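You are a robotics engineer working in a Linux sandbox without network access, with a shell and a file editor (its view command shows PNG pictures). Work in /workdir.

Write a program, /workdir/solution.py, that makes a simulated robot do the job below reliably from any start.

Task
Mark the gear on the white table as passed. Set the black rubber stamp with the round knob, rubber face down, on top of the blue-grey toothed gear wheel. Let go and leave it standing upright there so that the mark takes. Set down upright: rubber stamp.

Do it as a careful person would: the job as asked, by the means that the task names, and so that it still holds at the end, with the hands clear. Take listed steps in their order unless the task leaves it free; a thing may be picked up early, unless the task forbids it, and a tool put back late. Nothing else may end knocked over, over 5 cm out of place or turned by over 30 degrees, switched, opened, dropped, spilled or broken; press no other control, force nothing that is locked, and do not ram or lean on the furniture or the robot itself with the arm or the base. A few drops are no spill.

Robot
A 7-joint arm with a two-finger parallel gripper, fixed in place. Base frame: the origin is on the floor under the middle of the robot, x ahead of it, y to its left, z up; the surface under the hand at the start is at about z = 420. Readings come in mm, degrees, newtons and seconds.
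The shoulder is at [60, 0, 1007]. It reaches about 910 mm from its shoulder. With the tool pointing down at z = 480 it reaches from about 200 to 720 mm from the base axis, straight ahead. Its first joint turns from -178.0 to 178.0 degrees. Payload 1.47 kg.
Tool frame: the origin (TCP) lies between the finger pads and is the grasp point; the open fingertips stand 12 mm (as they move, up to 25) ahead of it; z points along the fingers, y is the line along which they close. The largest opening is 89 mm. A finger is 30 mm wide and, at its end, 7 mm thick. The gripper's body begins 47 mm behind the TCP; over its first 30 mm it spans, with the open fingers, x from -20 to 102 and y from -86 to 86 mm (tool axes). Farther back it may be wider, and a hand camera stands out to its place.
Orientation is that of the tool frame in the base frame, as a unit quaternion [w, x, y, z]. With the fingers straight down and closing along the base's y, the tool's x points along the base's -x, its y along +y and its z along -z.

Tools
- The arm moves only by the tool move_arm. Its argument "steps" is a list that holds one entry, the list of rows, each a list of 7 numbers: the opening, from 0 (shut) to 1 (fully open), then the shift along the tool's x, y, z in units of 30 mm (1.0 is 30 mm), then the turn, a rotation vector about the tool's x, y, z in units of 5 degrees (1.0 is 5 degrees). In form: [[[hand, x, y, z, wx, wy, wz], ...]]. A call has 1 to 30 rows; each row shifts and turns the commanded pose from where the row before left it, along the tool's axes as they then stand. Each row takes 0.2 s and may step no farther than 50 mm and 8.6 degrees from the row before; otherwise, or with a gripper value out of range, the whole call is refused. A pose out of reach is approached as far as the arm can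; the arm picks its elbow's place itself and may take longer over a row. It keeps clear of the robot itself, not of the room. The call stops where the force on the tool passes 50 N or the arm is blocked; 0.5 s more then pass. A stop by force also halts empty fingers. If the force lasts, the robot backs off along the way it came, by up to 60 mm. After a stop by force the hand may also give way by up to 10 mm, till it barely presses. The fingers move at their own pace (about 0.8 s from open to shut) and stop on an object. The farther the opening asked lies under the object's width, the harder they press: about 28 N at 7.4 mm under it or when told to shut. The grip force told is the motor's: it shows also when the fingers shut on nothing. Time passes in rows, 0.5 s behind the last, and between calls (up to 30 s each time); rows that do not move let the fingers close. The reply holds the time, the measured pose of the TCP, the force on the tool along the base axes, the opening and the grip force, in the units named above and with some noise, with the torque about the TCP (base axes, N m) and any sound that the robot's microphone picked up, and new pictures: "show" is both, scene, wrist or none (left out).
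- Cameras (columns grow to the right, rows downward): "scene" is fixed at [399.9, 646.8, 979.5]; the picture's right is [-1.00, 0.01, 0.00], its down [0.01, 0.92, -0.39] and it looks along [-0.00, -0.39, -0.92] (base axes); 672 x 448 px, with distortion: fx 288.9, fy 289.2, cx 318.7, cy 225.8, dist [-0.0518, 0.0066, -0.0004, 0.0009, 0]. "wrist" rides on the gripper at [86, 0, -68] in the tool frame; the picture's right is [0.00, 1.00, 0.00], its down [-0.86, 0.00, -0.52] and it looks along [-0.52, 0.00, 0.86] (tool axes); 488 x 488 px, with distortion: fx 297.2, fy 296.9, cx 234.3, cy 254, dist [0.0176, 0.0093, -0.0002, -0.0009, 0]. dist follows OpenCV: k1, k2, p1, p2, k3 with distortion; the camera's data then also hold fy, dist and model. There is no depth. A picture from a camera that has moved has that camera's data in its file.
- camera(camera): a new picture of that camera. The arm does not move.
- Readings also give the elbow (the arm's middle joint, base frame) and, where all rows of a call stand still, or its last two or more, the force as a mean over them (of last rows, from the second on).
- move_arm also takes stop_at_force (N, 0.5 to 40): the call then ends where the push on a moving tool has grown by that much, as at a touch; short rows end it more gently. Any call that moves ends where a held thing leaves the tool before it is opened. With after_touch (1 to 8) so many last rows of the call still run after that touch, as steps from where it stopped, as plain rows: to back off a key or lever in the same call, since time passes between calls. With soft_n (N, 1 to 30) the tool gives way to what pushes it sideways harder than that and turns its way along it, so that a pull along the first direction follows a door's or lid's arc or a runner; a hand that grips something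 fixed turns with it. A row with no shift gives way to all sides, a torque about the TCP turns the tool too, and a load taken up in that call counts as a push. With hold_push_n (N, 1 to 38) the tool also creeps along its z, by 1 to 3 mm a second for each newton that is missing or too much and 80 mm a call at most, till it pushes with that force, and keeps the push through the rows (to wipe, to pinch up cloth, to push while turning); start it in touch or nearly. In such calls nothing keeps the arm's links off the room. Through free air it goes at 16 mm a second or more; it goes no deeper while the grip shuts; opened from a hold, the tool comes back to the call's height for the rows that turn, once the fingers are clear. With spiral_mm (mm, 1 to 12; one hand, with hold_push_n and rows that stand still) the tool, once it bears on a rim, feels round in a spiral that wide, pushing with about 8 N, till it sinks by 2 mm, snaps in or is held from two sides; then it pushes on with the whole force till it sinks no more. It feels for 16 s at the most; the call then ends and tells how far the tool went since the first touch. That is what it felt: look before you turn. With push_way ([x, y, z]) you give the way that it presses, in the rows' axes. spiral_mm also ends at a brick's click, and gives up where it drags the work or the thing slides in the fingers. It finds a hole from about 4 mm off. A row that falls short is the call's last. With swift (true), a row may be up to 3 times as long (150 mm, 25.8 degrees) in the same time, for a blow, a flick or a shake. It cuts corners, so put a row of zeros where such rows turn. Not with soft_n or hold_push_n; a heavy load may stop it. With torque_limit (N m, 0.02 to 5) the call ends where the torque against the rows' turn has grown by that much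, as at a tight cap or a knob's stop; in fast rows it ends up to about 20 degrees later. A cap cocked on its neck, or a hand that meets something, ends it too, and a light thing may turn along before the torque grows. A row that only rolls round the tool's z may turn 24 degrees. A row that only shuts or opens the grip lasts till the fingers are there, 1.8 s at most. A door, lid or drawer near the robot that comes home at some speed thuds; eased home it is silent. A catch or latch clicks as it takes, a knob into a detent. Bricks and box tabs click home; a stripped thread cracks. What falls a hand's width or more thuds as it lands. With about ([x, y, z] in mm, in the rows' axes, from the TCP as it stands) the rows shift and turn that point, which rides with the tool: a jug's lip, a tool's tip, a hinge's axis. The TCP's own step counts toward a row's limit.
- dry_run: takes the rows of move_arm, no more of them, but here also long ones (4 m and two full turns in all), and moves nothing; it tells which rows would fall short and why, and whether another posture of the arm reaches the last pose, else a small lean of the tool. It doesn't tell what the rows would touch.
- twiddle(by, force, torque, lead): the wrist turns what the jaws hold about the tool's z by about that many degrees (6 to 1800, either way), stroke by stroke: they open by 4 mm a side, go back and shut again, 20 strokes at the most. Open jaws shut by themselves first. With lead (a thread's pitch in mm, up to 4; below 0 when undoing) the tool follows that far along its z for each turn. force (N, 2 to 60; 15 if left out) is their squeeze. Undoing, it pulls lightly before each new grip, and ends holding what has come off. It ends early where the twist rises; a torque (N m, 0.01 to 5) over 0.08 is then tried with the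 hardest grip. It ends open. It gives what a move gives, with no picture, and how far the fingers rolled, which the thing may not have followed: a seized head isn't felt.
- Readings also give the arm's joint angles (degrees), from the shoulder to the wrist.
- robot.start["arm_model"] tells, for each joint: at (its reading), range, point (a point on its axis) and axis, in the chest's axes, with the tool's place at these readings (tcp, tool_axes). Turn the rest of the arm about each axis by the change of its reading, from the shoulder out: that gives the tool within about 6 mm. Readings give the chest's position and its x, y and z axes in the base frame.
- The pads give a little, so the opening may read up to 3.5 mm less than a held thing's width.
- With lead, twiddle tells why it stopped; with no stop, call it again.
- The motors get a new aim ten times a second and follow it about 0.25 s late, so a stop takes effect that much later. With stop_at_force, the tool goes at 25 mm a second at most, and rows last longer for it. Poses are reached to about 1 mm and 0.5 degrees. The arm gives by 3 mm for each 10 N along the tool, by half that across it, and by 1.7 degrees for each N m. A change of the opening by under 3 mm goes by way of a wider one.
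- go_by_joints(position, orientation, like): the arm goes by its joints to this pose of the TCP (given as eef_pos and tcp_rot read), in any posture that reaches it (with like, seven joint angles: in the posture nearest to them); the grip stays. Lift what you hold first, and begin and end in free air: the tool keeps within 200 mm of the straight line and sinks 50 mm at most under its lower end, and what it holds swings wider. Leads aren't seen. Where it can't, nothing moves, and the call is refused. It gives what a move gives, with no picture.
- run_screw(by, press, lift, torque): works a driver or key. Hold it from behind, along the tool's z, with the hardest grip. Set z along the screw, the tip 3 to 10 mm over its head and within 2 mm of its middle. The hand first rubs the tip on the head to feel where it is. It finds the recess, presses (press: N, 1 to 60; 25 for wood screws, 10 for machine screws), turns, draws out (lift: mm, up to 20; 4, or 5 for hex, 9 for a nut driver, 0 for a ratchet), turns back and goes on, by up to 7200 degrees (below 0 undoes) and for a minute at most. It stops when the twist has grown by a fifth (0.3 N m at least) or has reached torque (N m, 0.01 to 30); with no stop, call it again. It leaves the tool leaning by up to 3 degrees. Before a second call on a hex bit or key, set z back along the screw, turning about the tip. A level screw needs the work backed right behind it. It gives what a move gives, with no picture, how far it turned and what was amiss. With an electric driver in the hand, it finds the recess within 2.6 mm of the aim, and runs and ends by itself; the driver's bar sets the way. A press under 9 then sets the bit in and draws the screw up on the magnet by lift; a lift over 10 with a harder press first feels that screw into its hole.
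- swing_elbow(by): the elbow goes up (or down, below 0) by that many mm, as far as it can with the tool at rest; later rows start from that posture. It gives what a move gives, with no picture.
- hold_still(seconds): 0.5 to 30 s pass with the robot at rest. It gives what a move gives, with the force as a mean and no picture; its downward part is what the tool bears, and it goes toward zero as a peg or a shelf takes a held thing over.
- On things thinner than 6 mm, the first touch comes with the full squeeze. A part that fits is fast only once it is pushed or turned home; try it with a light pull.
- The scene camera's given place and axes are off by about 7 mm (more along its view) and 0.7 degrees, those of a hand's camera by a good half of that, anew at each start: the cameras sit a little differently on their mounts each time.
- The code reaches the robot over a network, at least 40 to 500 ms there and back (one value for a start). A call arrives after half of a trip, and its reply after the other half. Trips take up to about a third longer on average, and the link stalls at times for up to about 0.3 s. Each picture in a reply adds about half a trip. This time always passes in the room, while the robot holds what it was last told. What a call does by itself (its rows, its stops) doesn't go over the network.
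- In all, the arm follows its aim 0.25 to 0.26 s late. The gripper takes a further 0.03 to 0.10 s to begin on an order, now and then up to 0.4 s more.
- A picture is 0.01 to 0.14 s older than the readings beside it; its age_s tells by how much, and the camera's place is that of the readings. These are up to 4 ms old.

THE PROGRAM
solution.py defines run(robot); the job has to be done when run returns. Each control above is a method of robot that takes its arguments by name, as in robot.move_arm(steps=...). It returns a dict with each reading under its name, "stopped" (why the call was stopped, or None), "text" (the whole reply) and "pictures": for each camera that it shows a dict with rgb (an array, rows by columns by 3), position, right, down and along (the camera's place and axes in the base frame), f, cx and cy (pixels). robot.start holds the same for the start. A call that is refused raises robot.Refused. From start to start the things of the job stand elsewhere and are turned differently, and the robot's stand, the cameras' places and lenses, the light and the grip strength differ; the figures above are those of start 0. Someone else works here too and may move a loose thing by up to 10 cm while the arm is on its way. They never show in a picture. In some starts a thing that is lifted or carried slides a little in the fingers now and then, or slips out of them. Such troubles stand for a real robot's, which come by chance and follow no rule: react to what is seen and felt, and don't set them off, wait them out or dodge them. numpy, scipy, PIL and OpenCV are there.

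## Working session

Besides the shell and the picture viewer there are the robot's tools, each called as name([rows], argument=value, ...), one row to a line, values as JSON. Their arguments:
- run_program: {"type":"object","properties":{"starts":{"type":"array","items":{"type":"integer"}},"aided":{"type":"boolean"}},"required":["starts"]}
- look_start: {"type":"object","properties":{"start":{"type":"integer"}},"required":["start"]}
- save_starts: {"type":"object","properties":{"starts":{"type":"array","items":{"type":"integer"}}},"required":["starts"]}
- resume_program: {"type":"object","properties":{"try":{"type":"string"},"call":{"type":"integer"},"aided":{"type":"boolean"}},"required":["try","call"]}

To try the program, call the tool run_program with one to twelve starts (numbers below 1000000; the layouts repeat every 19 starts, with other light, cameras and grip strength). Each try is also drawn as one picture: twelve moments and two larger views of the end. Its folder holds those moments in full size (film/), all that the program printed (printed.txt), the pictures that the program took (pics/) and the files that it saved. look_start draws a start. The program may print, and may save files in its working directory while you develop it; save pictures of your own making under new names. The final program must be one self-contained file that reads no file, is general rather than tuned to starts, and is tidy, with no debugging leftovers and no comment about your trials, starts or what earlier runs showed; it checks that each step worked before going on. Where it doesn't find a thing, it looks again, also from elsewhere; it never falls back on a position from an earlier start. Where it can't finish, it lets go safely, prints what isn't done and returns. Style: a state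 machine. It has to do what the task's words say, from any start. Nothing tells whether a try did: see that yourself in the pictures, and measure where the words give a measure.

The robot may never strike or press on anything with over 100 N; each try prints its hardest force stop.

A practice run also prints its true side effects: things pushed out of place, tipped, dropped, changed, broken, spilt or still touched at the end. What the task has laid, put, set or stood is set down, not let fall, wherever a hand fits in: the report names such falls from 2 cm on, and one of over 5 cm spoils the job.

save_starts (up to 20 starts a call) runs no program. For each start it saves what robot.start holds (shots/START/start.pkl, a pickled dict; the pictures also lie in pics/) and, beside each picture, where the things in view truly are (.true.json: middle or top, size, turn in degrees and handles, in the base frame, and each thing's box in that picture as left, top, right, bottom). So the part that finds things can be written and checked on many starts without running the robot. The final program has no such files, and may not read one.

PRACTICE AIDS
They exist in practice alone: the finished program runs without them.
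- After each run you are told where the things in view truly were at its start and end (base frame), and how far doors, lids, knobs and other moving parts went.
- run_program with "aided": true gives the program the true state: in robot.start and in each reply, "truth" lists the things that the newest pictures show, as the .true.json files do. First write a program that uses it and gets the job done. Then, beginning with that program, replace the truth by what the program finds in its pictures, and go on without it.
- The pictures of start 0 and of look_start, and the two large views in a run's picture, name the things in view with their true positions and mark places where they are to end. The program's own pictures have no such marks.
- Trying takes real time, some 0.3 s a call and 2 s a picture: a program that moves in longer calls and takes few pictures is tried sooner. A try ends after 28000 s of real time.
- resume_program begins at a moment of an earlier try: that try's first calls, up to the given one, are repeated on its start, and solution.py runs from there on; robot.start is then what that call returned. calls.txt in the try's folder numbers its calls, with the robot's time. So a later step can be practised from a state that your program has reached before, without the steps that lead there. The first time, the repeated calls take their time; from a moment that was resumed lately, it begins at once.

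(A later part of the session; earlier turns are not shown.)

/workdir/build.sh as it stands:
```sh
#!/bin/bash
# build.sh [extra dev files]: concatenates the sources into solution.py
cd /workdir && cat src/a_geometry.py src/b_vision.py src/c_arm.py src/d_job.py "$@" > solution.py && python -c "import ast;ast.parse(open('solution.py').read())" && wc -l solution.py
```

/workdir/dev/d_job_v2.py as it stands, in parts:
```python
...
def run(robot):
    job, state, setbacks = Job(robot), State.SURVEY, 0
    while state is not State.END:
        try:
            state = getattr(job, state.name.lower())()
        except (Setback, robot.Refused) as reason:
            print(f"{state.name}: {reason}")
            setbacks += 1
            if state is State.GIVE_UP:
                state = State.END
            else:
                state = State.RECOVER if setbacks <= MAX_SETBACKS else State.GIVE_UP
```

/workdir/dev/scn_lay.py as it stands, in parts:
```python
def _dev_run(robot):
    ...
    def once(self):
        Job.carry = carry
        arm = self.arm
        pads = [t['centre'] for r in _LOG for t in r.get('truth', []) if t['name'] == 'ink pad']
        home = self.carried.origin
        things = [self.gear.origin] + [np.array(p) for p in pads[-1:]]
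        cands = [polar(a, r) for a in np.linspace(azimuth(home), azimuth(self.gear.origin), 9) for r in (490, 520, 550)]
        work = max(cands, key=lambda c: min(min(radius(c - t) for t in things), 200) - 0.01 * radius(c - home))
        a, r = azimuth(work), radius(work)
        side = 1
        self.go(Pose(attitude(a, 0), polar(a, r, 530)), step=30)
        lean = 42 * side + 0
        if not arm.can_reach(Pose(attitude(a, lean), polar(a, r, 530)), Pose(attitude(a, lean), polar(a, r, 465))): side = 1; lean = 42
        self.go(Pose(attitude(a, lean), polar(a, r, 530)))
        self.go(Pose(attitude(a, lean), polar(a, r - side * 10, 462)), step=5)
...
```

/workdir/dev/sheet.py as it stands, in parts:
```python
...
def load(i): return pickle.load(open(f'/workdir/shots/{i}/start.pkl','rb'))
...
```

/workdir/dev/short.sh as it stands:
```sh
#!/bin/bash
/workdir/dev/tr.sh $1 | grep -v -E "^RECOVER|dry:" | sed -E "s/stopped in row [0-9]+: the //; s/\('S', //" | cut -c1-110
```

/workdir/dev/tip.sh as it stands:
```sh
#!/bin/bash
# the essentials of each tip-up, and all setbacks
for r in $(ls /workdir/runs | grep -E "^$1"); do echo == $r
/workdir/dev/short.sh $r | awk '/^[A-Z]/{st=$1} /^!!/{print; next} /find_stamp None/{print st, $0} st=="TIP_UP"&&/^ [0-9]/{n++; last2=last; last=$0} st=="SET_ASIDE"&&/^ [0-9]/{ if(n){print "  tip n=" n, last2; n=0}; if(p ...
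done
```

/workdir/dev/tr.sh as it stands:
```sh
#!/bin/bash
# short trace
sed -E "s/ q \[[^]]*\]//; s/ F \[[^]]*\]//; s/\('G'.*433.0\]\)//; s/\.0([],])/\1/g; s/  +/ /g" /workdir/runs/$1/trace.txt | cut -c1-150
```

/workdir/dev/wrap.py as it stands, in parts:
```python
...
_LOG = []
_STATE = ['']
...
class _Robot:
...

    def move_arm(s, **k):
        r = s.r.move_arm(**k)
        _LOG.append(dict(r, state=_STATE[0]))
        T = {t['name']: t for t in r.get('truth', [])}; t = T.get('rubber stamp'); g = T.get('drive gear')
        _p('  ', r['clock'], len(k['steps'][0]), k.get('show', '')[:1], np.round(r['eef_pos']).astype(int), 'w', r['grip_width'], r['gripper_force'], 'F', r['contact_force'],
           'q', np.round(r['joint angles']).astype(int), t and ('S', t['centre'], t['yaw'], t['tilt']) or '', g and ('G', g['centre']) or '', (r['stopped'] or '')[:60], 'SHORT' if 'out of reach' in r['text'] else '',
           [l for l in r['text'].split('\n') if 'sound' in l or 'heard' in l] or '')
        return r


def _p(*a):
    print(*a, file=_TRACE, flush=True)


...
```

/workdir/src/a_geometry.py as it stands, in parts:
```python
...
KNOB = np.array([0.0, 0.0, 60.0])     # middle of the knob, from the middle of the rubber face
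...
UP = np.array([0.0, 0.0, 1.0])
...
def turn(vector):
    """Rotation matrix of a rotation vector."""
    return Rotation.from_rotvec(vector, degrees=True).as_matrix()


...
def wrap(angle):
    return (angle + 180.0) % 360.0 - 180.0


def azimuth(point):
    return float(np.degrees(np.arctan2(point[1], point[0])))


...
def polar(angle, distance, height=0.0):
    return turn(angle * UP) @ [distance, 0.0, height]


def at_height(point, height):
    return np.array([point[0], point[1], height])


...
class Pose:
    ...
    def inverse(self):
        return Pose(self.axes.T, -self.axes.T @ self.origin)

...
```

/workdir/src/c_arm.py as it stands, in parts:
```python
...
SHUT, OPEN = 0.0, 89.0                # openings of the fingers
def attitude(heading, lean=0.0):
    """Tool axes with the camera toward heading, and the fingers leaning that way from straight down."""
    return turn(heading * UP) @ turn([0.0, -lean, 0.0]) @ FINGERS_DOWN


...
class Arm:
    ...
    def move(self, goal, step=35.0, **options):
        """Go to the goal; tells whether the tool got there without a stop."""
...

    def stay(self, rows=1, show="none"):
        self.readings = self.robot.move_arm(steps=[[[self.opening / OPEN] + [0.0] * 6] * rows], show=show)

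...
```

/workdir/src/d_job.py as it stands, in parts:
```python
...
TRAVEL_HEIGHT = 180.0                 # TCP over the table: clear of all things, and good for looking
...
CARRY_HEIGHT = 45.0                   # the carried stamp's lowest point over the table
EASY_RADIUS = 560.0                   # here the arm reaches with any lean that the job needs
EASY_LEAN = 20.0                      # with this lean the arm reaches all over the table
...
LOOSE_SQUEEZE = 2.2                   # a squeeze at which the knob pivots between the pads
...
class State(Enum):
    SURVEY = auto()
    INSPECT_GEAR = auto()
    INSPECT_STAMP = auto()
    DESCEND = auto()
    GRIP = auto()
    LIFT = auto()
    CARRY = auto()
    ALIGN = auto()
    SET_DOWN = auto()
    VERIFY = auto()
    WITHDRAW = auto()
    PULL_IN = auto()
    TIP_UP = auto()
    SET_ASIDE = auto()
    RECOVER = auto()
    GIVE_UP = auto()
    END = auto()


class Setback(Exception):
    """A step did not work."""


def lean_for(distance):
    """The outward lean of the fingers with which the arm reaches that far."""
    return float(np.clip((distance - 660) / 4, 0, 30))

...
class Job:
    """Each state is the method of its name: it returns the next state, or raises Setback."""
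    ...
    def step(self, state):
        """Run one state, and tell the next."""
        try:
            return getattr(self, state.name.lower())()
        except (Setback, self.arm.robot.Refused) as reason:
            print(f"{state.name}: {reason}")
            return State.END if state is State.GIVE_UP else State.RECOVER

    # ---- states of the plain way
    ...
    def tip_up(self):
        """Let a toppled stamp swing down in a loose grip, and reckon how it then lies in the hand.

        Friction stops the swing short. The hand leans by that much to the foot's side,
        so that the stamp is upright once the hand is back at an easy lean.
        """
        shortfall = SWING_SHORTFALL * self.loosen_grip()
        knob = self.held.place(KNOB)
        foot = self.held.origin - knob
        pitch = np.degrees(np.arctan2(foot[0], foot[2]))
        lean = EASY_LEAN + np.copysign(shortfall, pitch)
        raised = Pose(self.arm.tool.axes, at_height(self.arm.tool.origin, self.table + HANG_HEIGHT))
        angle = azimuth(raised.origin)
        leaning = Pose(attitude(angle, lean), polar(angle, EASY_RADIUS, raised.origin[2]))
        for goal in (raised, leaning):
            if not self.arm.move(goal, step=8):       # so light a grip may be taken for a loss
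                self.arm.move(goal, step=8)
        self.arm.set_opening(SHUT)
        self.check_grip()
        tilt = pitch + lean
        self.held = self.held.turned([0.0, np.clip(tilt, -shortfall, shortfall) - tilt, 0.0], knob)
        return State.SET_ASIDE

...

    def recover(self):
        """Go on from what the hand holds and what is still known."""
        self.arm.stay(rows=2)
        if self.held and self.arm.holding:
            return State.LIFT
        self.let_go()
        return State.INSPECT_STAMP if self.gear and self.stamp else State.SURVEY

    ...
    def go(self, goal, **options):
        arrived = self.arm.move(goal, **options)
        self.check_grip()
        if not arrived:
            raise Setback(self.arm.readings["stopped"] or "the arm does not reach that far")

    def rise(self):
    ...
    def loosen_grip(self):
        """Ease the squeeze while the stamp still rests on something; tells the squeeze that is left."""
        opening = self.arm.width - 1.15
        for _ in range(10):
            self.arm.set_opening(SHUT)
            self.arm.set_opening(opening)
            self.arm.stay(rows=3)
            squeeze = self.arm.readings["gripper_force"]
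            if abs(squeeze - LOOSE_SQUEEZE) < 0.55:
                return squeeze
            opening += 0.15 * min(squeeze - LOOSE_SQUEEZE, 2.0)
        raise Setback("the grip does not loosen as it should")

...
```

```bash
cd /workdir && python - <<'EOF'
import pickle,glob,numpy as np
from scipy.spatial.transform import Rotation as R
for d in sorted(glob.glob('runs/02[35]_*')):
    L=pickle.load(open(d+'/log.pkl','rb'))
    for a,b in zip(L,L[1:]):
        if a['state']=='tip_up' and b['state']!='tip_up':
            w,x,y,z=a['tcp_rot']; ax=R.from_quat([x,y,z,w]).as_matrix()[:,2]; p=np.array(a['eef_pos']); u=p[:2]/np.hypot(*p[:2])
            print(d[5:],'az %.0f lean %.0f'%(np.degrees(np.arctan2(p[1],p[0])),np.degrees(np.arctan2(ax[:2]@u,-ax[2]))),np.round(a['joint angles']).astype(int),np.round(a['elbow']).astype(int))
EOF
dev/tip.sh 025_start9[0-46-79] | grep -E "==|down|open" | cut -c1-70; dev/short.sh 025_start91 | sed -n '/DEV LAY/,/^GRIP/p' | grep -v "w 88" | cut -c1-100 | head -60
```

```text
023_start77 az -27 lean 49 [ 14 102 -42 114   0 -67  62] [336  33 911]
023_start78 az 58 lean 42 [ 40  85  29 110  14 -57 -38] [273 206 983]
023_start80 az 43 lean 50 [ 12  97  36 111   0 -68 -49] [334  88 928]
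023_start81 az 13 lean -13 [13 65  2 94 -2 34  2] [ 338   67 1086]
023_start81 az 14 lean -5 [ 16  62   0 103   0  20   2] [ 333   77 1098]
023_start83 az 43 lean -9 [ 41  65   6  94 -11  30  11] [ 270  193 1084]
023_start84 az 8 lean -8 [ 29  67 -20  97  40  32 -24] [ 321  127 1075]
023_start84 az 10 lean -5 [ 37  68 -24  99  51  30 -31] [ 304  158 1075]
023_start84 az 18 lean 46 [ -2  85  22 116   3 -64 -29] [357   7 981]
023_start85 az 40 lean -9 [42 64  2 96 -3 28  6] [ 271  194 1084]
023_start85 az 28 lean 42 [ 12  82  21 116   8 -59 -27] [ 346   80 1001]
023_start86 az 2 lean 51 [ 31  91 -24 114   6 -69  35] [325 130 954]
023_start87 az 38 lean 45 [ 11  90  33 113   8 -63 -45] [343  82 963]
023_start87 az 35 lean 46 [ 48  81  -6 115   5 -61  10] [ 262  218 1004]
023_start88 az 20 lean 49 [ 34  84 -10 114   4 -66  14] [310 160 983]
025_start90 az 38 lean 42 [ 65  82 -20 116   0 -55  31] [ 203  259 1002]
025_start91 az 23 lean -0 [ 22  62   3 106 -10  13  10] [ 321  109 1097]
025_start91 az 29 lean -7 [30 63  2 99 -4 25  6] [ 306  147 1094]
025_start92 az 27 lean 41 [ 51  80 -19 118  -1 -56  28] [ 259  219 1010]
025_start93 az 49 lean 46 [ 38  84  18 112   7 -62 -22] [282 195 987]
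025_start93 az -12 lean 49 [-46  91  28 116  -4 -65 -41] [ 283 -193  957]
025_start94 az 67 lean -4 [68 66  4 94 -9 24 12] [ 166  267 1082]
025_start96 az 4 lean 48 [ 19  84 -13 115   1 -65  19] [344  89 986]
025_start97 az 55 lean -2 [ 56  64   4  98 -11  19  13] [ 218  242 1085]
025_start99 az 45 lean -10 [52 66 -3 92  7 32 -1] [ 238  225 1080]
== 025_start90
== 025_start91
   down  104.6 21 n [487 276 487] w 31.5 25.3 [473, 268, 464], 29, 68)
   open  106.2 3 n [487 276 488] w 52.1 0.1 [504, 285, 443], -153, 108
   down  241.7 25 n [488 275 496] w 31.7 25.5 [493, 279, 459], 30, 0) 
   open  243.4 3 n [488 275 496] w 53.3 0.0 [493, 279, 459], 30, 0) 
== 025_start92
== 025_start93
   down  109.8 2 n [631 -22 544] w 0.0 22.7 [579, -106, 436], -44, 89)
   open  111.7 3 n [631 -22 544] w 51.6 0.1 [579, -106, 436], -44, 89)
   down  152.7 26 n [629 -22 498] w 31.7 25.1 [627, -22, 461], -92, 10
   open  154.4 3 n [629 -22 498] w 53.2 0.1 [621, -22, 459], -92, 0) 
== 025_start94
   down  111.6 25 n [286 369 493] w 31.6 25.1 [290, 374, 460], 142, 4)
   open  113.2 3 n [286 369 493] w 52.8 0.1 [292, 376, 459], 142, 0) 
== 025_start96
   down  99.9 27 n [ 413 -140 497] w 31.5 24.8 [412, -139, 460], 64, 3
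   open  101.5 3 n [ 413 -140 497] w 52.8 0.1 [410, -138, 459], 63, 0)
== 025_start97
   down  107.5 26 n [500 292 496] w 31.4 25.0 [506, 296, 460], -60, 2)
   open  109.1 3 n [500 292 496] w 51.8 0.0 [506, 296, 459], -61, 0) 
== 025_start99
   down  91.4 25 n [451 292 494] w 31.6 25.2 [456, 296, 460], -58, 2) 
   open  93.0 3 n [451 292 494] w 53.3 0.1 [457, 296, 459], -58, 0) 
DEV LAY at 0.4 [ 7. -134. 0.] side 1 twist -106
 45.7 11 n [550 243 511] w 31.1 27.7 [541, 262, 511], 178, 97) 
 50.3 15 n [551 241 452] w 31.1 28.2 [542, 259, 453], 178, 97) 
 52.0 3 n [552 241 452] w 51.6 0.1 [545, 252, 443], 128, 108) 
 53.2 2 n [552 241 452] w 51.6 0.0 [545, 252, 443], 128, 108) 
 55.7 8 n [552 240 600] w 51.6 0.1 [545, 252, 443], 128, 108) 
INSPECT_STAMP
 find_stamp [545.8 252.3 443.3] yaw -51 tilt 107.3 h0.87 m0.02 b1.35 1.6s 
DESCEND
 68.7 3 n [558 236 560] w 52.1 0.1 [545, 252, 443], 128, 108) 
 71.6 6 n [558 237 502] w 52.1 0.1 [545, 252, 443], 128, 108) 
 72.6 1 w [558 237 502] w 52.1 0.1 [545, 252, 443], 128, 108) 
 find_stamp [544.8 251. 443.1] yaw 129 tilt 106.9 h0.96 m0.00 b1.46 0.1s 
 75.6 6 n [557 235 451] w 52.1 0.1 [545, 252, 443], 128, 108) 
 76.6 1 w [556 234 451] w 52.1 0.1 [545, 252, 443], 128, 108) 
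 find_stamp [544.7 251.5 442.5] yaw 128 tilt 107.9 h0.66 m0.00 b1.65 4.8s 
GRIP
```

```bash
cd /workdir && dev/short.sh 025_start91 | sed -n '/DEV LAY/,$p' | sed -n '/^GRIP/,$p' | grep -v -E "w 8[89]|find_gear" | cut -c1-100 | head -84
```

```text
GRIP
 83.2 3 n [556 234 451] w 31.5 27.4 [543, 252, 443], 127, 108) 
TIP_UP
 84.5 3 n [556 234 451] w 31.5 28.0 [543, 252, 443], 127, 108) 
 85.8 3 n [556 234 451] w 31.5 6.3 [543, 252, 443], 127, 108) 
 87.0 3 n [556 234 451] w 31.5 1.7 [543, 252, 443], 126, 108) held thing left the tool; the commande
 90.0 11 n [555 235 535] w 31.5 3.8 [542, 253, 518], -48, 89) 
 92.9 11 n [516 217 536] w 31.5 4.5 [495, 208, 518], 21, 86) 
 94.5 3 n [516 217 535] w 31.5 25.8 [495, 209, 517], 22, 86) 
SET_ASIDE
 96.6 5 n [488 275 541] w 31.5 25.8 [475, 268, 516], 29, 65) 
 103.3 30 n [487 275 488] w 31.5 25.4 [474, 268, 463], 29, 66) force on the tool changed by as much 
 104.6 21 n [487 276 487] w 31.5 25.3 [473, 268, 464], 29, 68) force on the tool changed by as much 
 106.2 3 n [487 276 488] w 52.1 0.1 [504, 285, 443], -153, 108) 
 108.1 6 n [487 274 600] w 52.1 0.1 [504, 285, 443], -153, 108) 
INSPECT_GEAR
INSPECT_STAMP
 find_stamp [505.2 284.9 439.2] yaw -154 tilt 108.2 h0.94 m0.00 b1.29 1.5s 
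DESCEND
 126.5 3 n [522 295 554] w 51.9 0.0 [504, 285, 443], -153, 108) 
 129.5 6 n [523 293 500] w 51.9 0.1 [504, 285, 443], -153, 108) 
 130.5 1 w [523 293 500] w 51.9 0.1 [504, 285, 443], -153, 108) 
 find_stamp [505.2 285.1 442.6] yaw -153 tilt 107.3 h0.96 m0.01 b1.49 0.1s 
 133.6 6 n [526 295 458] w 51.9 0.4 [504, 285, 443], -153, 108) force on the tool changed by as much
!! Setback("force on the tool changed by as much as was asked; the commanded pose now lies on the ro
 134.7 2 n [523 295 458] w 51.9 0.5 [504, 285, 443], -153, 108) 
 137.2 8 n [523 295 601] w 51.9 0.0 [504, 285, 443], -153, 108) 
INSPECT_STAMP
 find_stamp [505.2 285.1 441.8] yaw -153 tilt 105.9 h0.94 m0.02 b1.42 0.1s 
DESCEND
 144.2 3 n [523 294 559] w 51.8 0.1 [504, 285, 443], -153, 108) 
 147.2 6 n [525 296 503] w 51.8 0.1 [504, 285, 443], -153, 108) 
 148.2 1 w [525 296 503] w 51.8 0.1 [504, 285, 443], -153, 108) 
 find_stamp [505.1 285. 442.6] yaw -153 tilt 106.8 h0.97 m0.00 b1.52 0.1s 
 151.3 6 n [524 295 458] w 51.8 0.0 [504, 285, 443], -153, 108) force on the tool changed by as much
!! Setback("force on the tool changed by as much as was asked; the commanded pose now lies on the ro
 152.5 2 n [523 295 459] w 51.8 1.1 [504, 285, 443], -153, 108) 
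 154.8 8 n [522 293 600] w 51.8 0.2 [504, 285, 443], -153, 108) 
INSPECT_STAMP
 find_stamp [505. 285. 441.4] yaw 27 tilt 105.6 h0.98 m0.02 b1.38 0.1s 
DESCEND
 162.8 3 n [524 294 557] w 51.9 0.0 [504, 285, 443], -153, 108) 
 165.7 6 n [522 294 503] w 51.9 0.0 [504, 285, 443], -153, 108) 
 166.7 1 w [522 294 504] w 51.9 0.1 [504, 285, 443], -153, 108) 
 find_stamp [504.8 284.8 440.7] yaw 22 tilt 106.5 h0.75 m0.00 b1.45 4.6s 
 174.4 6 n [524 295 458] w 51.9 0.1 [504, 285, 443], -153, 108) force on the tool changed by as much
!! Setback("force on the tool changed by as much as was asked; the commanded pose now lies on the ro
 175.6 2 n [524 294 458] w 51.9 0.3 [504, 285, 443], -153, 108) 
 177.9 8 n [523 293 601] w 51.9 0.0 [504, 284, 443], -152, 108) 
INSPECT_STAMP
 find_stamp [504.5 285. 441.4] yaw -152 tilt 105.5 h0.98 m0.01 b1.39 0.1s 
DESCEND
 186.3 3 n [523 294 558] w 52.0 0.0 [504, 284, 443], -152, 108) 
 189.2 6 n [522 295 503] w 52.0 0.0 [504, 284, 443], -152, 108) 
 190.2 1 w [522 295 503] w 52.0 0.1 [504, 284, 443], -152, 108) 
 find_stamp [504.6 284.6 443.1] yaw -149 tilt 106.4 h0.71 m0.00 b1.51 4.5s 
 197.7 6 n [523 294 458] w 52.0 0.1 [504, 284, 443], -152, 108) force on the tool changed by as much
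!! Setback("force on the tool changed by as much as was asked; the commanded pose now lies on the ro
 198.9 2 n [523 294 458] w 52.0 0.0 [504, 284, 443], -152, 108) 
 201.2 8 n [524 293 600] w 52.0 0.0 [504, 284, 443], -152, 108) 
INSPECT_STAMP
 find_stamp [504.5 284.7 441.2] yaw -153 tilt 105.6 h0.99 m0.01 b1.38 0.1s 
DESCEND
 208.9 3 n [522 293 558] w 51.9 0.0 [504, 284, 443], -152, 108) 
 211.9 6 n [523 295 503] w 51.9 0.0 [504, 284, 443], -152, 108) 
 212.9 1 w [523 295 503] w 51.9 0.0 [504, 284, 443], -152, 108) 
 find_stamp [504.8 285.1 442.7] yaw -152 tilt 106.5 h0.98 m0.02 b1.52 0.1s 
 215.9 6 n [522 294 449] w 51.9 0.1 [504, 284, 443], -152, 108) 
 216.9 1 w [522 294 449] w 51.9 0.1 [504, 284, 443], -152, 108) 
 find_stamp [504.2 284.8 442.4] yaw 28 tilt 107.4 h0.62 m0.00 b1.75 4.4s 
GRIP
 223.1 3 n [522 294 449] w 31.7 27.1 [504, 285, 443], -153, 108) 
TIP_UP
 224.4 3 n [522 294 449] w 31.7 28.4 [504, 285, 443], -153, 108) 
 225.8 3 n [522 294 449] w 31.7 1.9 [504, 284, 443], -152, 108) 
 227.2 3 n [522 294 449] w 31.7 2.3 [503, 284, 443], -152, 108) 
 230.2 11 n [522 294 534] w 31.7 1.8 [514, 290, 498], 28, 27) 
 231.9 5 n [487 275 537] w 31.7 1.9 [477, 269, 501], 30, 28) 
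 233.5 3 n [488 274 536] w 31.7 25.2 [478, 269, 501], 30, 28) 
SET_ASIDE
 235.2 4 n [488 276 537] w 31.7 25.3 [494, 279, 500], 30, 0) 
 240.4 30 n [488 275 496] w 31.7 25.4 [493, 279, 459], 30, 0) force on the tool changed by as much 
 241.7 25 n [488 275 496] w 31.7 25.5 [493, 279, 459], 30, 0) force on the tool changed by as much a
 243.4 3 n [488 275 496] w 53.3 0.0 [493, 279, 459], 30, 0) 
```

```bash
cd /workdir && python - <<'EOF'
p='src/d_job.py'; s=open(p).read()
def rep(a,b):
    global s
    assert s.count(a)==1,(s.count(a),a)
    s=s.replace(a,b)
def block(start,end,new):
    global s
    i=s.index(start); j=s.index(end,i)
    s=s[:i]+new+s[j:]
rep("EASY_RADIUS = 560.0                   # here the arm reaches with any lean that the job needs","EASY_RADIUS = 560.0                   # the middle of the arm's reach with the fingers down")
rep("polar(angle, EASY_RADIUS, raised.origin[2]))","polar(angle, EASY_RADIUS + 2 * lean, raised.origin[2]))")
rep("    RECOVER = auto()\n","    UNWIND = auto()\n    RECOVER = auto()\n")
rep('''    """A step did not work."""
''','''    """A step did not work."""


class OutOfReach(Setback):
    """The arm fell short of a pose."""
''')
rep('''            return State.END if state is State.GIVE_UP else State.RECOVER
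''','''            if state is State.GIVE_UP:
                return State.END
            return State.UNWIND if isinstance(reason, OutOfReach) else State.RECOVER
''')
rep('''    def recover(self):''','''    def unwind(self):
        """Get the arm out of a cramped posture: up, away from the body, and then by its joints."""
        tool, height = self.arm.tool, self.table + TRAVEL_HEIGHT
        angle = azimuth(tool.origin)
        self.arm.move(Pose(tool.axes, at_height(tool.origin, height)), step=20)
        self.arm.move(Pose(tool.axes, polar(angle, EASY_RADIUS, height)), step=20)
        if self.arm.tool.origin[2] < height - 15:
            raise Setback("the hand does not come up")
        self.arm.straighten(Pose(attitude(angle), polar(angle, EASY_RADIUS, height)))
        return State.RECOVER

    def recover(self):''')
rep('''        if not arrived:
            raise Setback(self.arm.readings["stopped"] or "the arm does not reach that far")
''','''        if self.arm.readings["stopped"]:
            raise Setback(self.arm.readings["stopped"])
        if not arrived:
            raise OutOfReach("the arm does not reach that far")
''')
rep("            if abs(squeeze - LOOSE_SQUEEZE) < 0.55:","            if abs(squeeze - LOOSE_SQUEEZE) < 0.55 and not self.arm.readings[\"stopped\"]:")
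open(p,'w').write(s)
p='src/c_arm.py'; s=open(p).read()
rep('''    def stay(self''','''    def straighten(self, goal):
        """Go to the goal by the joints, into the posture with the elbow up and in line with the tool."""
        x, y, z, w = Rotation.from_matrix(goal.axes).as_quat().tolist()
        self.readings = self.robot.go_by_joints(position=goal.origin.tolist(), orientation=[w, x, y, z],
                                                like=[azimuth(goal.origin), 55, 0, 105, 0, 20, 0])

    def stay(self''')
open(p,'w').write(s)
p='dev/wrap.py'; s=open(p).read()
rep('''    def move_arm(s, **k):''','''    def go_by_joints(s, **k):
        r = s.r.go_by_joints(**k)
        _LOG.append(dict(r, state=_STATE[0])); _p('   joints', r['clock'], np.round(r['eef_pos']), np.round(r['joint angles']), r['stopped'])
        return r

    def move_arm(s, **k):''')
open(p,'w').write(s)
EOF
cat > dev/scn_jam.py <<'EOF'


def _dev_run(robot):
    """Resumed with the stamp in the hand and the arm jammed."""
    job = Job(robot)
    T = {t['name']: t for t in robot.start['truth']}
    s, g = T['rubber stamp'], T['drive gear']
    job.gear = Pose(np.eye(3), at_height(g['centre'], 420))
    job.arm.opening = SHUT
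    tool = job.arm.tool; knob = tool.origin - 2 * UP
    up = (knob - np.array(s['centre'])); up /= np.linalg.norm(up)
    ax = np.cross(UP, up); axes = turn(ax / np.linalg.norm(ax) * s['tilt']) @ turn(s['yaw'] * UP)
    job.stamp = Pose(np.eye(3), knob - KNOB)
    job.held = tool.inverse() @ Pose(axes, knob - axes @ KNOB)
    job.clear_spot = polar(54, 680)
    state = State.LIFT
    for _ in range(60):
        state = job.step(state)
        if state is State.END: return
EOF
./build.sh dev/wrap.py dev/scn_jam.py; grep -n -E " 30\.1 s| 31\.1 s" runs/025_start98/calls.txt;  grep -n -E " 7[0-9]\.[0-9] s" runs/025_start95/calls.txt
```

```text
1028 solution.py
18:18 30.1 s move_arm
19:19 31.1 s move_arm
36:36 70.0 s move_arm
37:37 71.7 s move_arm
38:38 74.9 s move_arm
39:39 75.9 s move_arm
40:40 77.1 s move_arm
```

resume_program(try="025_start98", call=19, aided=true)

```text
start 98: the program ran to its end; ended at 59 s after 21 calls; force stops 0; side effects: none; picture: runs/026_start98/film.png
truly, at the start (base frame, mm): rubber stamp middle [433.0, 594.0, 459.0], turned 33.0 degrees; drive gear middle [266.0, 496.0, 433.0], turned 85.0 degrees
truly, at the end (base frame, mm): rubber stamp middle [262.0, 500.0, 485.0], turned 47.0 degrees; drive gear middle [266.0, 496.0, 433.0], turned 85.0 degrees; ink pad middle [550.0, 510.0, 428.0], turned 45.0 degrees
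LIFT: the arm does not reach that far
Done: the stamp stands upright on the gear.
```

```bash
cd /workdir && sed -E "s/ F \[[^]]*\]//; s/\('G'.*433.0\]\)//; s/\.0([],])/\1/g; s/  +/ /g" runs/026_start98/trace.txt | cut -c1-130 | head -24; ./build.sh dev/wrap.py
```

```text
LIFT
 32.1 4 n [286 391 494] w 30.5 23.1 q [108 101 -34 118 5 -60 64] ('S', [290, 397, 472], 37, 23) SHORT 
!! OutOfReach('the arm does not reach that far')
UNWIND
 32.9 6 n [286 391 494] w 30.5 22.4 q [108 101 -34 118 5 -60 64] ('S', [290, 397, 472], 37, 23) SHORT 
 34.9 7 n [330 451 600] w 30.5 23.1 q [104 83 -45 124 -14 -54 66] ('S', [334, 457, 578], 37, 23) 
 joints 37.4 [331. 452. 600.] [ 59. 52. 0. 108. -1. 20. 6.] None
RECOVER
 38.4 2 n [331 452 600] w 30.5 22.4 q [ 59 52 0 108 -1 20 6] ('S', [325, 445, 579], 37, 19) 
LIFT
 39.2 1 n [331 452 600] w 30.5 22.7 q [ 59 52 0 108 -1 20 6] ('S', [325, 445, 579], 37, 19) 
CARRY
 41.2 7 n [266 497 527] w 30.5 22.8 q [ 70 67 -2 110 -1 -16 9] ('S', [266, 495, 503], 46, 0) 
ALIGN
 42.0 1 w [266 496 527] w 30.5 22.5 q [ 70 67 -2 110 -1 -16 9] ('S', [265, 495, 503], 46, 0) 
 find_gear [262.2 501.1 437.4] yaw -0 tilt 0.0 h0.59 m0.01 b1.48 0.1s 
 43.0 1 n [263 501 528] w 30.5 22.7 q [ 70 67 -2 109 -1 -14 9] ('S', [263, 499, 504], 47, 1) 
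 43.8 1 w [263 502 527] w 30.5 23.0 q [ 70 67 -2 109 -1 -14 9] ('S', [262, 500, 504], 47, 1) 
 find_gear [262.3 501.3 437.3] yaw -0 tilt 0.0 h0.59 m0.01 b1.53 0.1s 
SET_DOWN
 46.9 30 n [263 502 508] w 30.5 23.1 q [ 70 70 -2 106 -1 -15 9] ('S', [262, 501, 485], 47, 0) stopped in row 12: the force on the 
 48.0 30 n [263 503 508] w 30.5 23.1 q [ 70 70 -2 106 -1 -15 9] ('S', [262, 501, 485], 47, 0) stopped in row 2: the force on the t
 48.8 1 w [263 502 509] w 30.5 23.0 q [ 70 70 -2 106 -1 -15 9] ('S', [262, 500, 485], 47, 1) 
 find_gear [262.3 500.9 437.2] yaw 0 tilt 0.0 h0.56 m0.03 b1.56 0.1s 
1009 solution.py
```

resume_program(try="025_start95", call=37, aided=true)

```text
start 95: the program ran to its end; ended at 131 s after 34 calls; force stops 0; side effects: none; picture: runs/027_start95/film.png
truly, at the start (base frame, mm): rubber stamp middle [570.0, 151.0, 459.0], turned 155.0 degrees; drive gear middle [204.0, 651.0, 433.0], turned 159.0 degrees
truly, at the end (base frame, mm): rubber stamp middle [205.0, 651.0, 485.0], turned -166.0 degrees; drive gear middle [204.0, 651.0, 433.0], turned 159.0 degrees
INSPECT_GEAR: the arm does not reach that far
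Done: the stamp stands upright on the gear.
```

```bash
cd /workdir && sed -i 's/for r in (490, 520, 550)\]/for r in (560, 590, 620)]/' dev/scn_lay.py && ./build.sh dev/wrap.py dev/scn_lay.py
```

```text
1049 solution.py
```

run_program(starts=[1007,1010,1011,1012,1014,1015,1017,1018,1020,1021,1023,1024], aided=true)

```text
start 1007: the program ran to its end; ended at 71 s after 40 calls; force stops 0; side effects: none; picture: runs/028_start1007/film.png
truly, at the start (base frame, mm): rubber stamp middle [570.0, 151.0, 459.0], turned 155.0 degrees; drive gear middle [204.0, 651.0, 433.0], turned 159.0 degrees
truly, at the end (base frame, mm): rubber stamp middle [207.0, 657.0, 485.0], turned -152.0 degrees; drive gear middle [204.0, 651.0, 433.0], turned 159.0 degrees
CARRY: the arm does not reach that far
Done: the stamp stands upright on the gear.

start 1010: the program ran to its end; ended at 90 s after 63 calls; force stops 0; side effects: none; picture: runs/028_start1010/film.png
truly, at the start (base frame, mm): rubber stamp middle [433.0, 594.0, 459.0], turned 33.0 degrees; drive gear middle [266.0, 496.0, 433.0], turned 85.0 degrees
truly, at the end (base frame, mm): rubber stamp middle [265.0, 497.0, 485.0], turned 47.0 degrees; drive gear middle [266.0, 496.0, 433.0], turned 85.0 degrees; ink pad middle [550.0, 510.0, 428.0], turned 45.0 degrees
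CARRY: the arm does not reach that far
VERIFY: the stamp is not seen upright on the hub
Done: the stamp stands upright on the gear.

start 1011: the program ran to its end; ended at 177 s after 59 calls; force stops 0; side effects: stamp tipped; picture: runs/028_start1011/film.png
truly, at the start (base frame, mm): rubber stamp middle [455.0, 292.0, 459.0], turned 28.0 degrees; drive gear middle [400.0, 486.0, 433.0], turned 18.0 degrees
truly, at the end (base frame, mm): rubber stamp middle [426.0, 408.0, 453.0], turned -77.0 degrees; drive gear middle [400.0, 486.0, 433.0], turned 18.0 degrees
CARRY: dev lay
INSPECT_STAMP: the stamp is not where it was seen
The stamp is nowhere to be seen.
Not done: the stamp could not be seen to stand upright on the gear.

start 1012: the program ran to its end; ended at 221 s after 96 calls; force stops 0; side effects: none; picture: runs/028_start1012/film.png
truly, at the start (base frame, mm): rubber stamp middle [388.0, 189.0, 459.0], turned 68.0 degrees; drive gear middle [115.0, 438.0, 433.0], turned -37.0 degrees
truly, at the end (base frame, mm): rubber stamp middle [115.0, 438.0, 485.0], turned -162.0 degrees; drive gear middle [115.0, 438.0, 433.0], turned -37.0 degrees
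LIFT: the stamp has slipped out of the fingers
CARRY: the stamp has slipped out of the fingers
DESCEND: the stamp has moved
CARRY: the stamp has slipped out of the fingers
Done: the stamp stands upright on the gear.

start 1014: the program ran to its end; ended at 174 s after 85 calls; force stops 0; side effects: none; picture: runs/028_start1014/film.png
truly, at the start (base frame, mm): rubber stamp middle [274.0, 263.0, 459.0], turned 21.0 degrees; drive gear middle [173.0, 530.0, 433.0], turned -88.0 degrees
truly, at the end (base frame, mm): rubber stamp middle [171.0, 528.0, 485.0], turned -105.0 degrees; drive gear middle [173.0, 530.0, 433.0], turned -88.0 degrees
CARRY: dev lay
Done: the stamp stands upright on the gear.

start 1015: the program ran to its end; ended at 181 s after 108 calls; force stops 0; side effects: none; picture: runs/028_start1015/film.png
truly, at the start (base frame, mm): rubber stamp middle [530.0, -26.0, 459.0], turned -49.0 degrees; drive gear middle [441.0, 321.0, 433.0], turned 87.0 degrees; ink pad middle [715.0, 275.0, 428.0], turned 45.0 degrees
truly, at the end (base frame, mm): rubber stamp middle [442.0, 321.0, 485.0], turned 149.0 degrees; drive gear middle [441.0, 321.0, 433.0], turned 87.0 degrees; ink pad middle [715.0, 275.0, 428.0], turned 45.0 degrees
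LIFT: the stamp has slipped out of the fingers
CARRY: dev lay
CARRY: the stamp has slipped out of the fingers
Done: the stamp stands upright on the gear.

start 1017: the program ran to its end; ended at 354 s after 226 calls; force stops 0; side effects: none; picture: runs/028_start1017/film.png
truly, at the start (base frame, mm): rubber stamp middle [375.0, -9.0, 459.0], turned -125.0 degrees; drive gear middle [565.0, 149.0, 433.0], turned 60.0 degrees; ink pad middle [700.0, 34.0, 428.0], turned 0.0 degrees
truly, at the end (base frame, mm): rubber stamp middle [563.0, 149.0, 485.0], turned -91.0 degrees; drive gear middle [565.0, 149.0, 433.0], turned 60.0 degrees; ink pad middle [700.0, 34.0, 428.0], turned 0.0 degrees
CARRY: dev lay
SET_ASIDE: the stamp has slipped out of the fingers
Done: the stamp stands upright on the gear.

start 1018: the program ran to its end; ended at 206 s after 96 calls; force stops 0; side effects: none; picture: runs/028_start1018/film.png
truly, at the start (base frame, mm): rubber stamp middle [384.0, 235.0, 459.0], turned -66.0 degrees; drive gear middle [268.0, 548.0, 433.0], turned 157.0 degrees; ink pad middle [476.0, 447.0, 428.0], turned 45.0 degrees
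truly, at the end (base frame, mm): rubber stamp middle [269.0, 550.0, 485.0], turned 143.0 degrees; drive gear middle [268.0, 548.0, 433.0], turned 157.0 degrees; ink pad middle [474.0, 450.0, 428.0], turned 44.0 degrees
CARRY: dev lay
TIP_UP: the stamp has slipped out of the fingers
TIP_UP: the stamp has slipped out of the fingers
Done: the stamp stands upright on the gear.

start 1020: the program ran to its end; ended at 129 s after 76 calls; force stops 0; side effects: none; picture: runs/028_start1020/film.png
truly, at the start (base frame, mm): rubber stamp middle [318.0, 379.0, 459.0], turned -168.0 degrees; drive gear middle [297.0, 604.0, 433.0], turned 40.0 degrees
truly, at the end (base frame, mm): rubber stamp middle [296.0, 602.0, 485.0], turned -27.0 degrees; drive gear middle [297.0, 604.0, 433.0], turned 40.0 degrees
CARRY: dev lay
Done: the stamp stands upright on the gear.

start 1021: the program ran to its end; ended at 128 s after 65 calls; force stops 0; side effects: none; picture: runs/028_start1021/film.png
truly, at the start (base frame, mm): rubber stamp middle [689.0, 225.0, 459.0], turned -112.0 degrees; drive gear middle [342.0, 445.0, 433.0], turned -10.0 degrees
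truly, at the end (base frame, mm): rubber stamp middle [343.0, 446.0, 485.0], turned -84.0 degrees; drive gear middle [342.0, 445.0, 433.0], turned -10.0 degrees; ink pad middle [639.0, 422.0, 428.0], turned 45.0 degrees
CARRY: the arm does not reach that far
CARRY: the stamp has slipped out of the fingers
Done: the stamp stands upright on the gear.

start 1023: the program ran to its end; ended at 66 s after 36 calls; force stops 0; side effects: none; picture: runs/028_start1023/film.png
truly, at the start (base frame, mm): rubber stamp middle [713.0, 154.0, 459.0], turned -75.0 degrees; drive gear middle [284.0, 366.0, 433.0], turned -87.0 degrees; ink pad middle [742.0, 319.0, 428.0], turned 45.0 degrees
truly, at the end (base frame, mm): rubber stamp middle [286.0, 370.0, 485.0], turned -34.0 degrees; drive gear middle [284.0, 366.0, 433.0], turned -87.0 degrees
CARRY: the arm does not reach that far
Done: the stamp stands upright on the gear.

start 1024: the program ran to its end; ended at 1799 s after 918 calls; force stops 0; side effects: stamp tipped; rubber stamp was let fall 3 cm into its place; picture: runs/028_start1024/film.png
truly, at the start (base frame, mm): rubber stamp middle [634.0, -24.0, 459.0], turned -112.0 degrees; drive gear middle [392.0, 554.0, 433.0], turned 118.0 degrees; ink pad middle [609.0, 227.0, 428.0], turned 45.0 degrees
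truly, at the end (base frame, mm): rubber stamp middle [380.0, 483.0, 436.0], turned -120.0 degrees; drive gear middle [392.0, 554.0, 433.0], turned 118.0 degrees; ink pad middle [609.0, 227.0, 428.0], turned 45.0 degrees
pose now lies on the row's line, as far along as the tool got
DESCEND: stopped in row 5: the force on the tool changed by as much as was asked; the commanded pose now lies on the row's line, as far along as the tool got
DESCEND: stopped in row 6: the force on the tool changed by as much as was asked; the commanded pose now lies on the row's line, as far along as the tool got
DESCEND: stopped in row 5: the force on the tool changed by as much as was asked; the commanded pose now lies on the row's line, as far along as the tool got
DESCEND: stopped in row 6: the force on the tool changed by as much as was asked; the commanded pose now lies on the row's line, as far along as the tool got
DESCEND: stopped in row 6: the force on the tool changed by as much as was asked; the commanded pose now lies on the row's line, as far along as the tool got
DESCEND: stopped in row 6: the force on the tool changed by as much as was asked; the commanded pose now lies on the row's line, as far along as the tool got
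DESCEND: stopped in row 6: the force on the tool changed by as much as was asked; the commanded pose now lies on the row's line, as far along as the tool got
DESCEND: stopped in row 5: the force on the tool changed by as much as was asked; the commanded pose now lies on the row's line, as far along as the tool got
DESCEND: stopped in row 6: the force on the tool changed by as much as was asked; the commanded pose now lies on the row's line, as far along as the tool got
DESCEND: stopped in row 5: the force on the tool changed by as much as was asked; the commanded pose now lies on the row's line, as far along as the tool got
DESCEND: stopped in row 5: the force on the tool changed by as much as was asked; the commanded pose now lies on the row's line, as far along as the tool got
DESCEND: stopped in row 6: the force on the tool changed by as much as was asked; the commanded pose now lies on the row's line, as far along as the tool got
DESCEND: stopped in row 5: the force on the tool changed by as much as was asked; the commanded pose now lies on the row's line, as far along as the tool got
DESCEND: stopped in row 5: the force on the tool changed by as much as was asked; the commanded pose now lies on the row's line, as far along as the tool got
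DESCEND: stopped in row 5: the force on the tool changed by as much as was asked; the commanded pose now lies on the row's line, as far along as the tool got
Not done: the stamp could not be seen to stand upright on the gear.
```

```bash
cd /workdir && dev/short.sh 028_start1011 | sed -n '/DEV LAY/,$p' | head -22 | cut -c1-100; dev/short.sh 028_start1024 | sed -n '/DEV LAY/,$p' | grep -v -E "w 8[89]" | head -40 | cut -c1-100; python - <<'EOF'
import pickle,numpy as np,cv2
ims=[]
for d,sel in(('028_start1011',('inspect_stamp',1)),('028_start1024',('inspect_stamp',1)),('028_start1024',('descend',2))):
    L=pickle.load(open(f'/workdir/runs/{d}/log.pkl','rb'))
    P=[r['pictures']['wrist']['rgb'] for r in L if r['state']==sel[0] and r.get('pictures')]
    ims.append(P[sel[1]])
cv2.imwrite('/workdir/dev/near.png',np.hstack(ims)[...,::-1])
EOF
```

```text
DEV LAY at 0.79 [-27. 97. -23.] side 1 twist -64
 39.0 10 n [428 388 510] w 31.3 20.3 [426, 410, 513], -23, 96) 
 42.4 15 n [427 389 465] w 31.0 19.6 [426, 410, 472], -48, 110) force on the tool changed by as much
 43.9 3 n [427 389 465] w 51.7 0.0 [426, 408, 453], -77, 134) 
 44.9 2 n [427 389 465] w 51.7 0.0 [426, 408, 453], -77, 134) 
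 46.9 7 n [427 387 599] w 51.7 0.0 [426, 408, 453], -77, 134) 
 48.5 3 n [427 388 599] w 88.6 0.1 [426, 408, 453], -77, 134) 
INSPECT_STAMP
 50.9 9 n [428 390 598] w 88.6 0.0 [426, 408, 453], -77, 134) 
 51.7 1 w [428 391 598] w 88.6 0.0 [426, 408, 453], -77, 134) 
 find_stamp None 12.7s
!! Setback('the stamp is not where it was seen')
 58.2 2 n [428 391 598] w 88.6 0.2 [426, 408, 453], -77, 134) 
 59.4 3 n [428 391 598] w 88.6 0.0 [426, 408, 453], -77, 134) 
SURVEY
 61.6 8 n [507 185 708] w 88.6 0.0 [426, 408, 453], -77, 134) 
 62.4 1 w [508 185 708] w 88.6 0.0 [426, 408, 453], -77, 134) 
 find_stamp None 5.4s
 69.9 10 n [309 441 709] w 88.6 0.1 [426, 408, 453], -77, 134) 
 70.7 1 w [309 441 710] w 88.6 0.1 [426, 408, 453], -77, 134) 
 find_stamp None 4.3s
 75.5 1 s [309 441 709] w 88.6 0.0 [426, 408, 453], -77, 134) 
DEV LAY at 0.05 [-41. -65. 0.] side 1 twist 49
 45.5 20 n [357 488 509] w 30.7 27.9 [381, 484, 508], -106, 78) 
 48.6 15 n [352 489 469] w 30.7 27.9 [376, 485, 468], -106, 78) force on the tool changed by as much
 50.7 3 n [351 491 469] w 52.3 0.0 [380, 483, 436], -120, 89) 
 51.7 2 n [351 490 469] w 52.3 0.1 [380, 483, 436], -120, 89) 
 53.7 7 n [350 490 601] w 52.3 0.0 [380, 483, 436], -120, 89) 
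INSPECT_STAMP
 find_stamp [381.1 484. 437.3] yaw 59 tilt 86.8 h0.89 m0.01 b1.43 2.1s 
DESCEND
 64.2 3 n [364 494 561] w 51.9 0.0 [380, 483, 436], -120, 89) 
 66.9 6 n [363 496 505] w 51.9 0.2 [380, 483, 436], -120, 89) 
 67.7 1 w [363 496 506] w 51.9 0.1 [380, 483, 436], -120, 89) 
 find_stamp [379.8 482.6 436.9] yaw -120 tilt 92.7 h0.94 m0.05 b1.49 0.1s 
 70.5 6 n [364 494 468] w 51.9 0.0 [380, 483, 436], -120, 89) force on the tool changed by as much a
!! Setback("force on the tool changed by as much as was asked; the commanded pose now lies on the ro
 71.5 2 n [362 494 468] w 51.9 0.3 [380, 483, 436], -120, 89) 
 73.6 7 n [364 494 601] w 51.9 0.0 [380, 483, 436], -120, 89) 
INSPECT_STAMP
 find_stamp [381.4 484. 437.1] yaw 59 tilt 87.4 h0.84 m0.02 b1.45 1.7s 
DESCEND
 85.1 3 n [362 494 561] w 52.0 0.0 [380, 483, 436], -120, 89) 
 87.9 6 n [364 496 506] w 52.0 0.1 [380, 483, 436], -120, 89) 
 88.7 1 w [364 495 506] w 52.0 0.1 [380, 483, 436], -120, 89) 
 find_stamp [379.9 482.3 436.7] yaw -120 tilt 92.6 h0.93 m0.05 b1.47 0.1s 
 91.4 6 n [362 493 468] w 52.0 0.1 [380, 483, 436], -120, 89) force on the tool changed by as much a
!! Setback("force on the tool changed by as much as was asked; the commanded pose now lies on the ro
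 92.4 2 n [362 494 468] w 52.0 0.0 [380, 483, 436], -120, 89) 
 94.5 7 n [361 495 601] w 52.0 0.1 [380, 483, 436], -120, 89) 
INSPECT_STAMP
 find_stamp [381.4 483.9 436.9] yaw 59 tilt 87.1 h0.88 m0.03 b1.43 1.4s 
DESCEND
 105.1 3 n [363 494 560] w 52.0 0.0 [380, 483, 436], -120, 89) 
 108.0 6 n [364 496 505] w 52.0 0.0 [380, 483, 436], -120, 89) 
 108.8 1 w [364 495 504] w 52.0 0.0 [380, 483, 436], -120, 89) 
 find_stamp [378.5 482.8 434.1] yaw 60 tilt 91.5 h0.92 m0.04 b1.60 0.1s 
 111.5 6 n [362 496 468] w 52.0 0.2 [380, 483, 436], -120, 89) force on the tool changed by as much 
!! Setback("force on the tool changed by as much as was asked; the commanded pose now lies on the ro
 112.5 2 n [361 495 468] w 52.0 0.3 [380, 483, 436], -120, 89) 
 114.7 7 n [361 494 599] w 52.0 0.0 [380, 483, 436], -120, 89) 
INSPECT_STAMP
```

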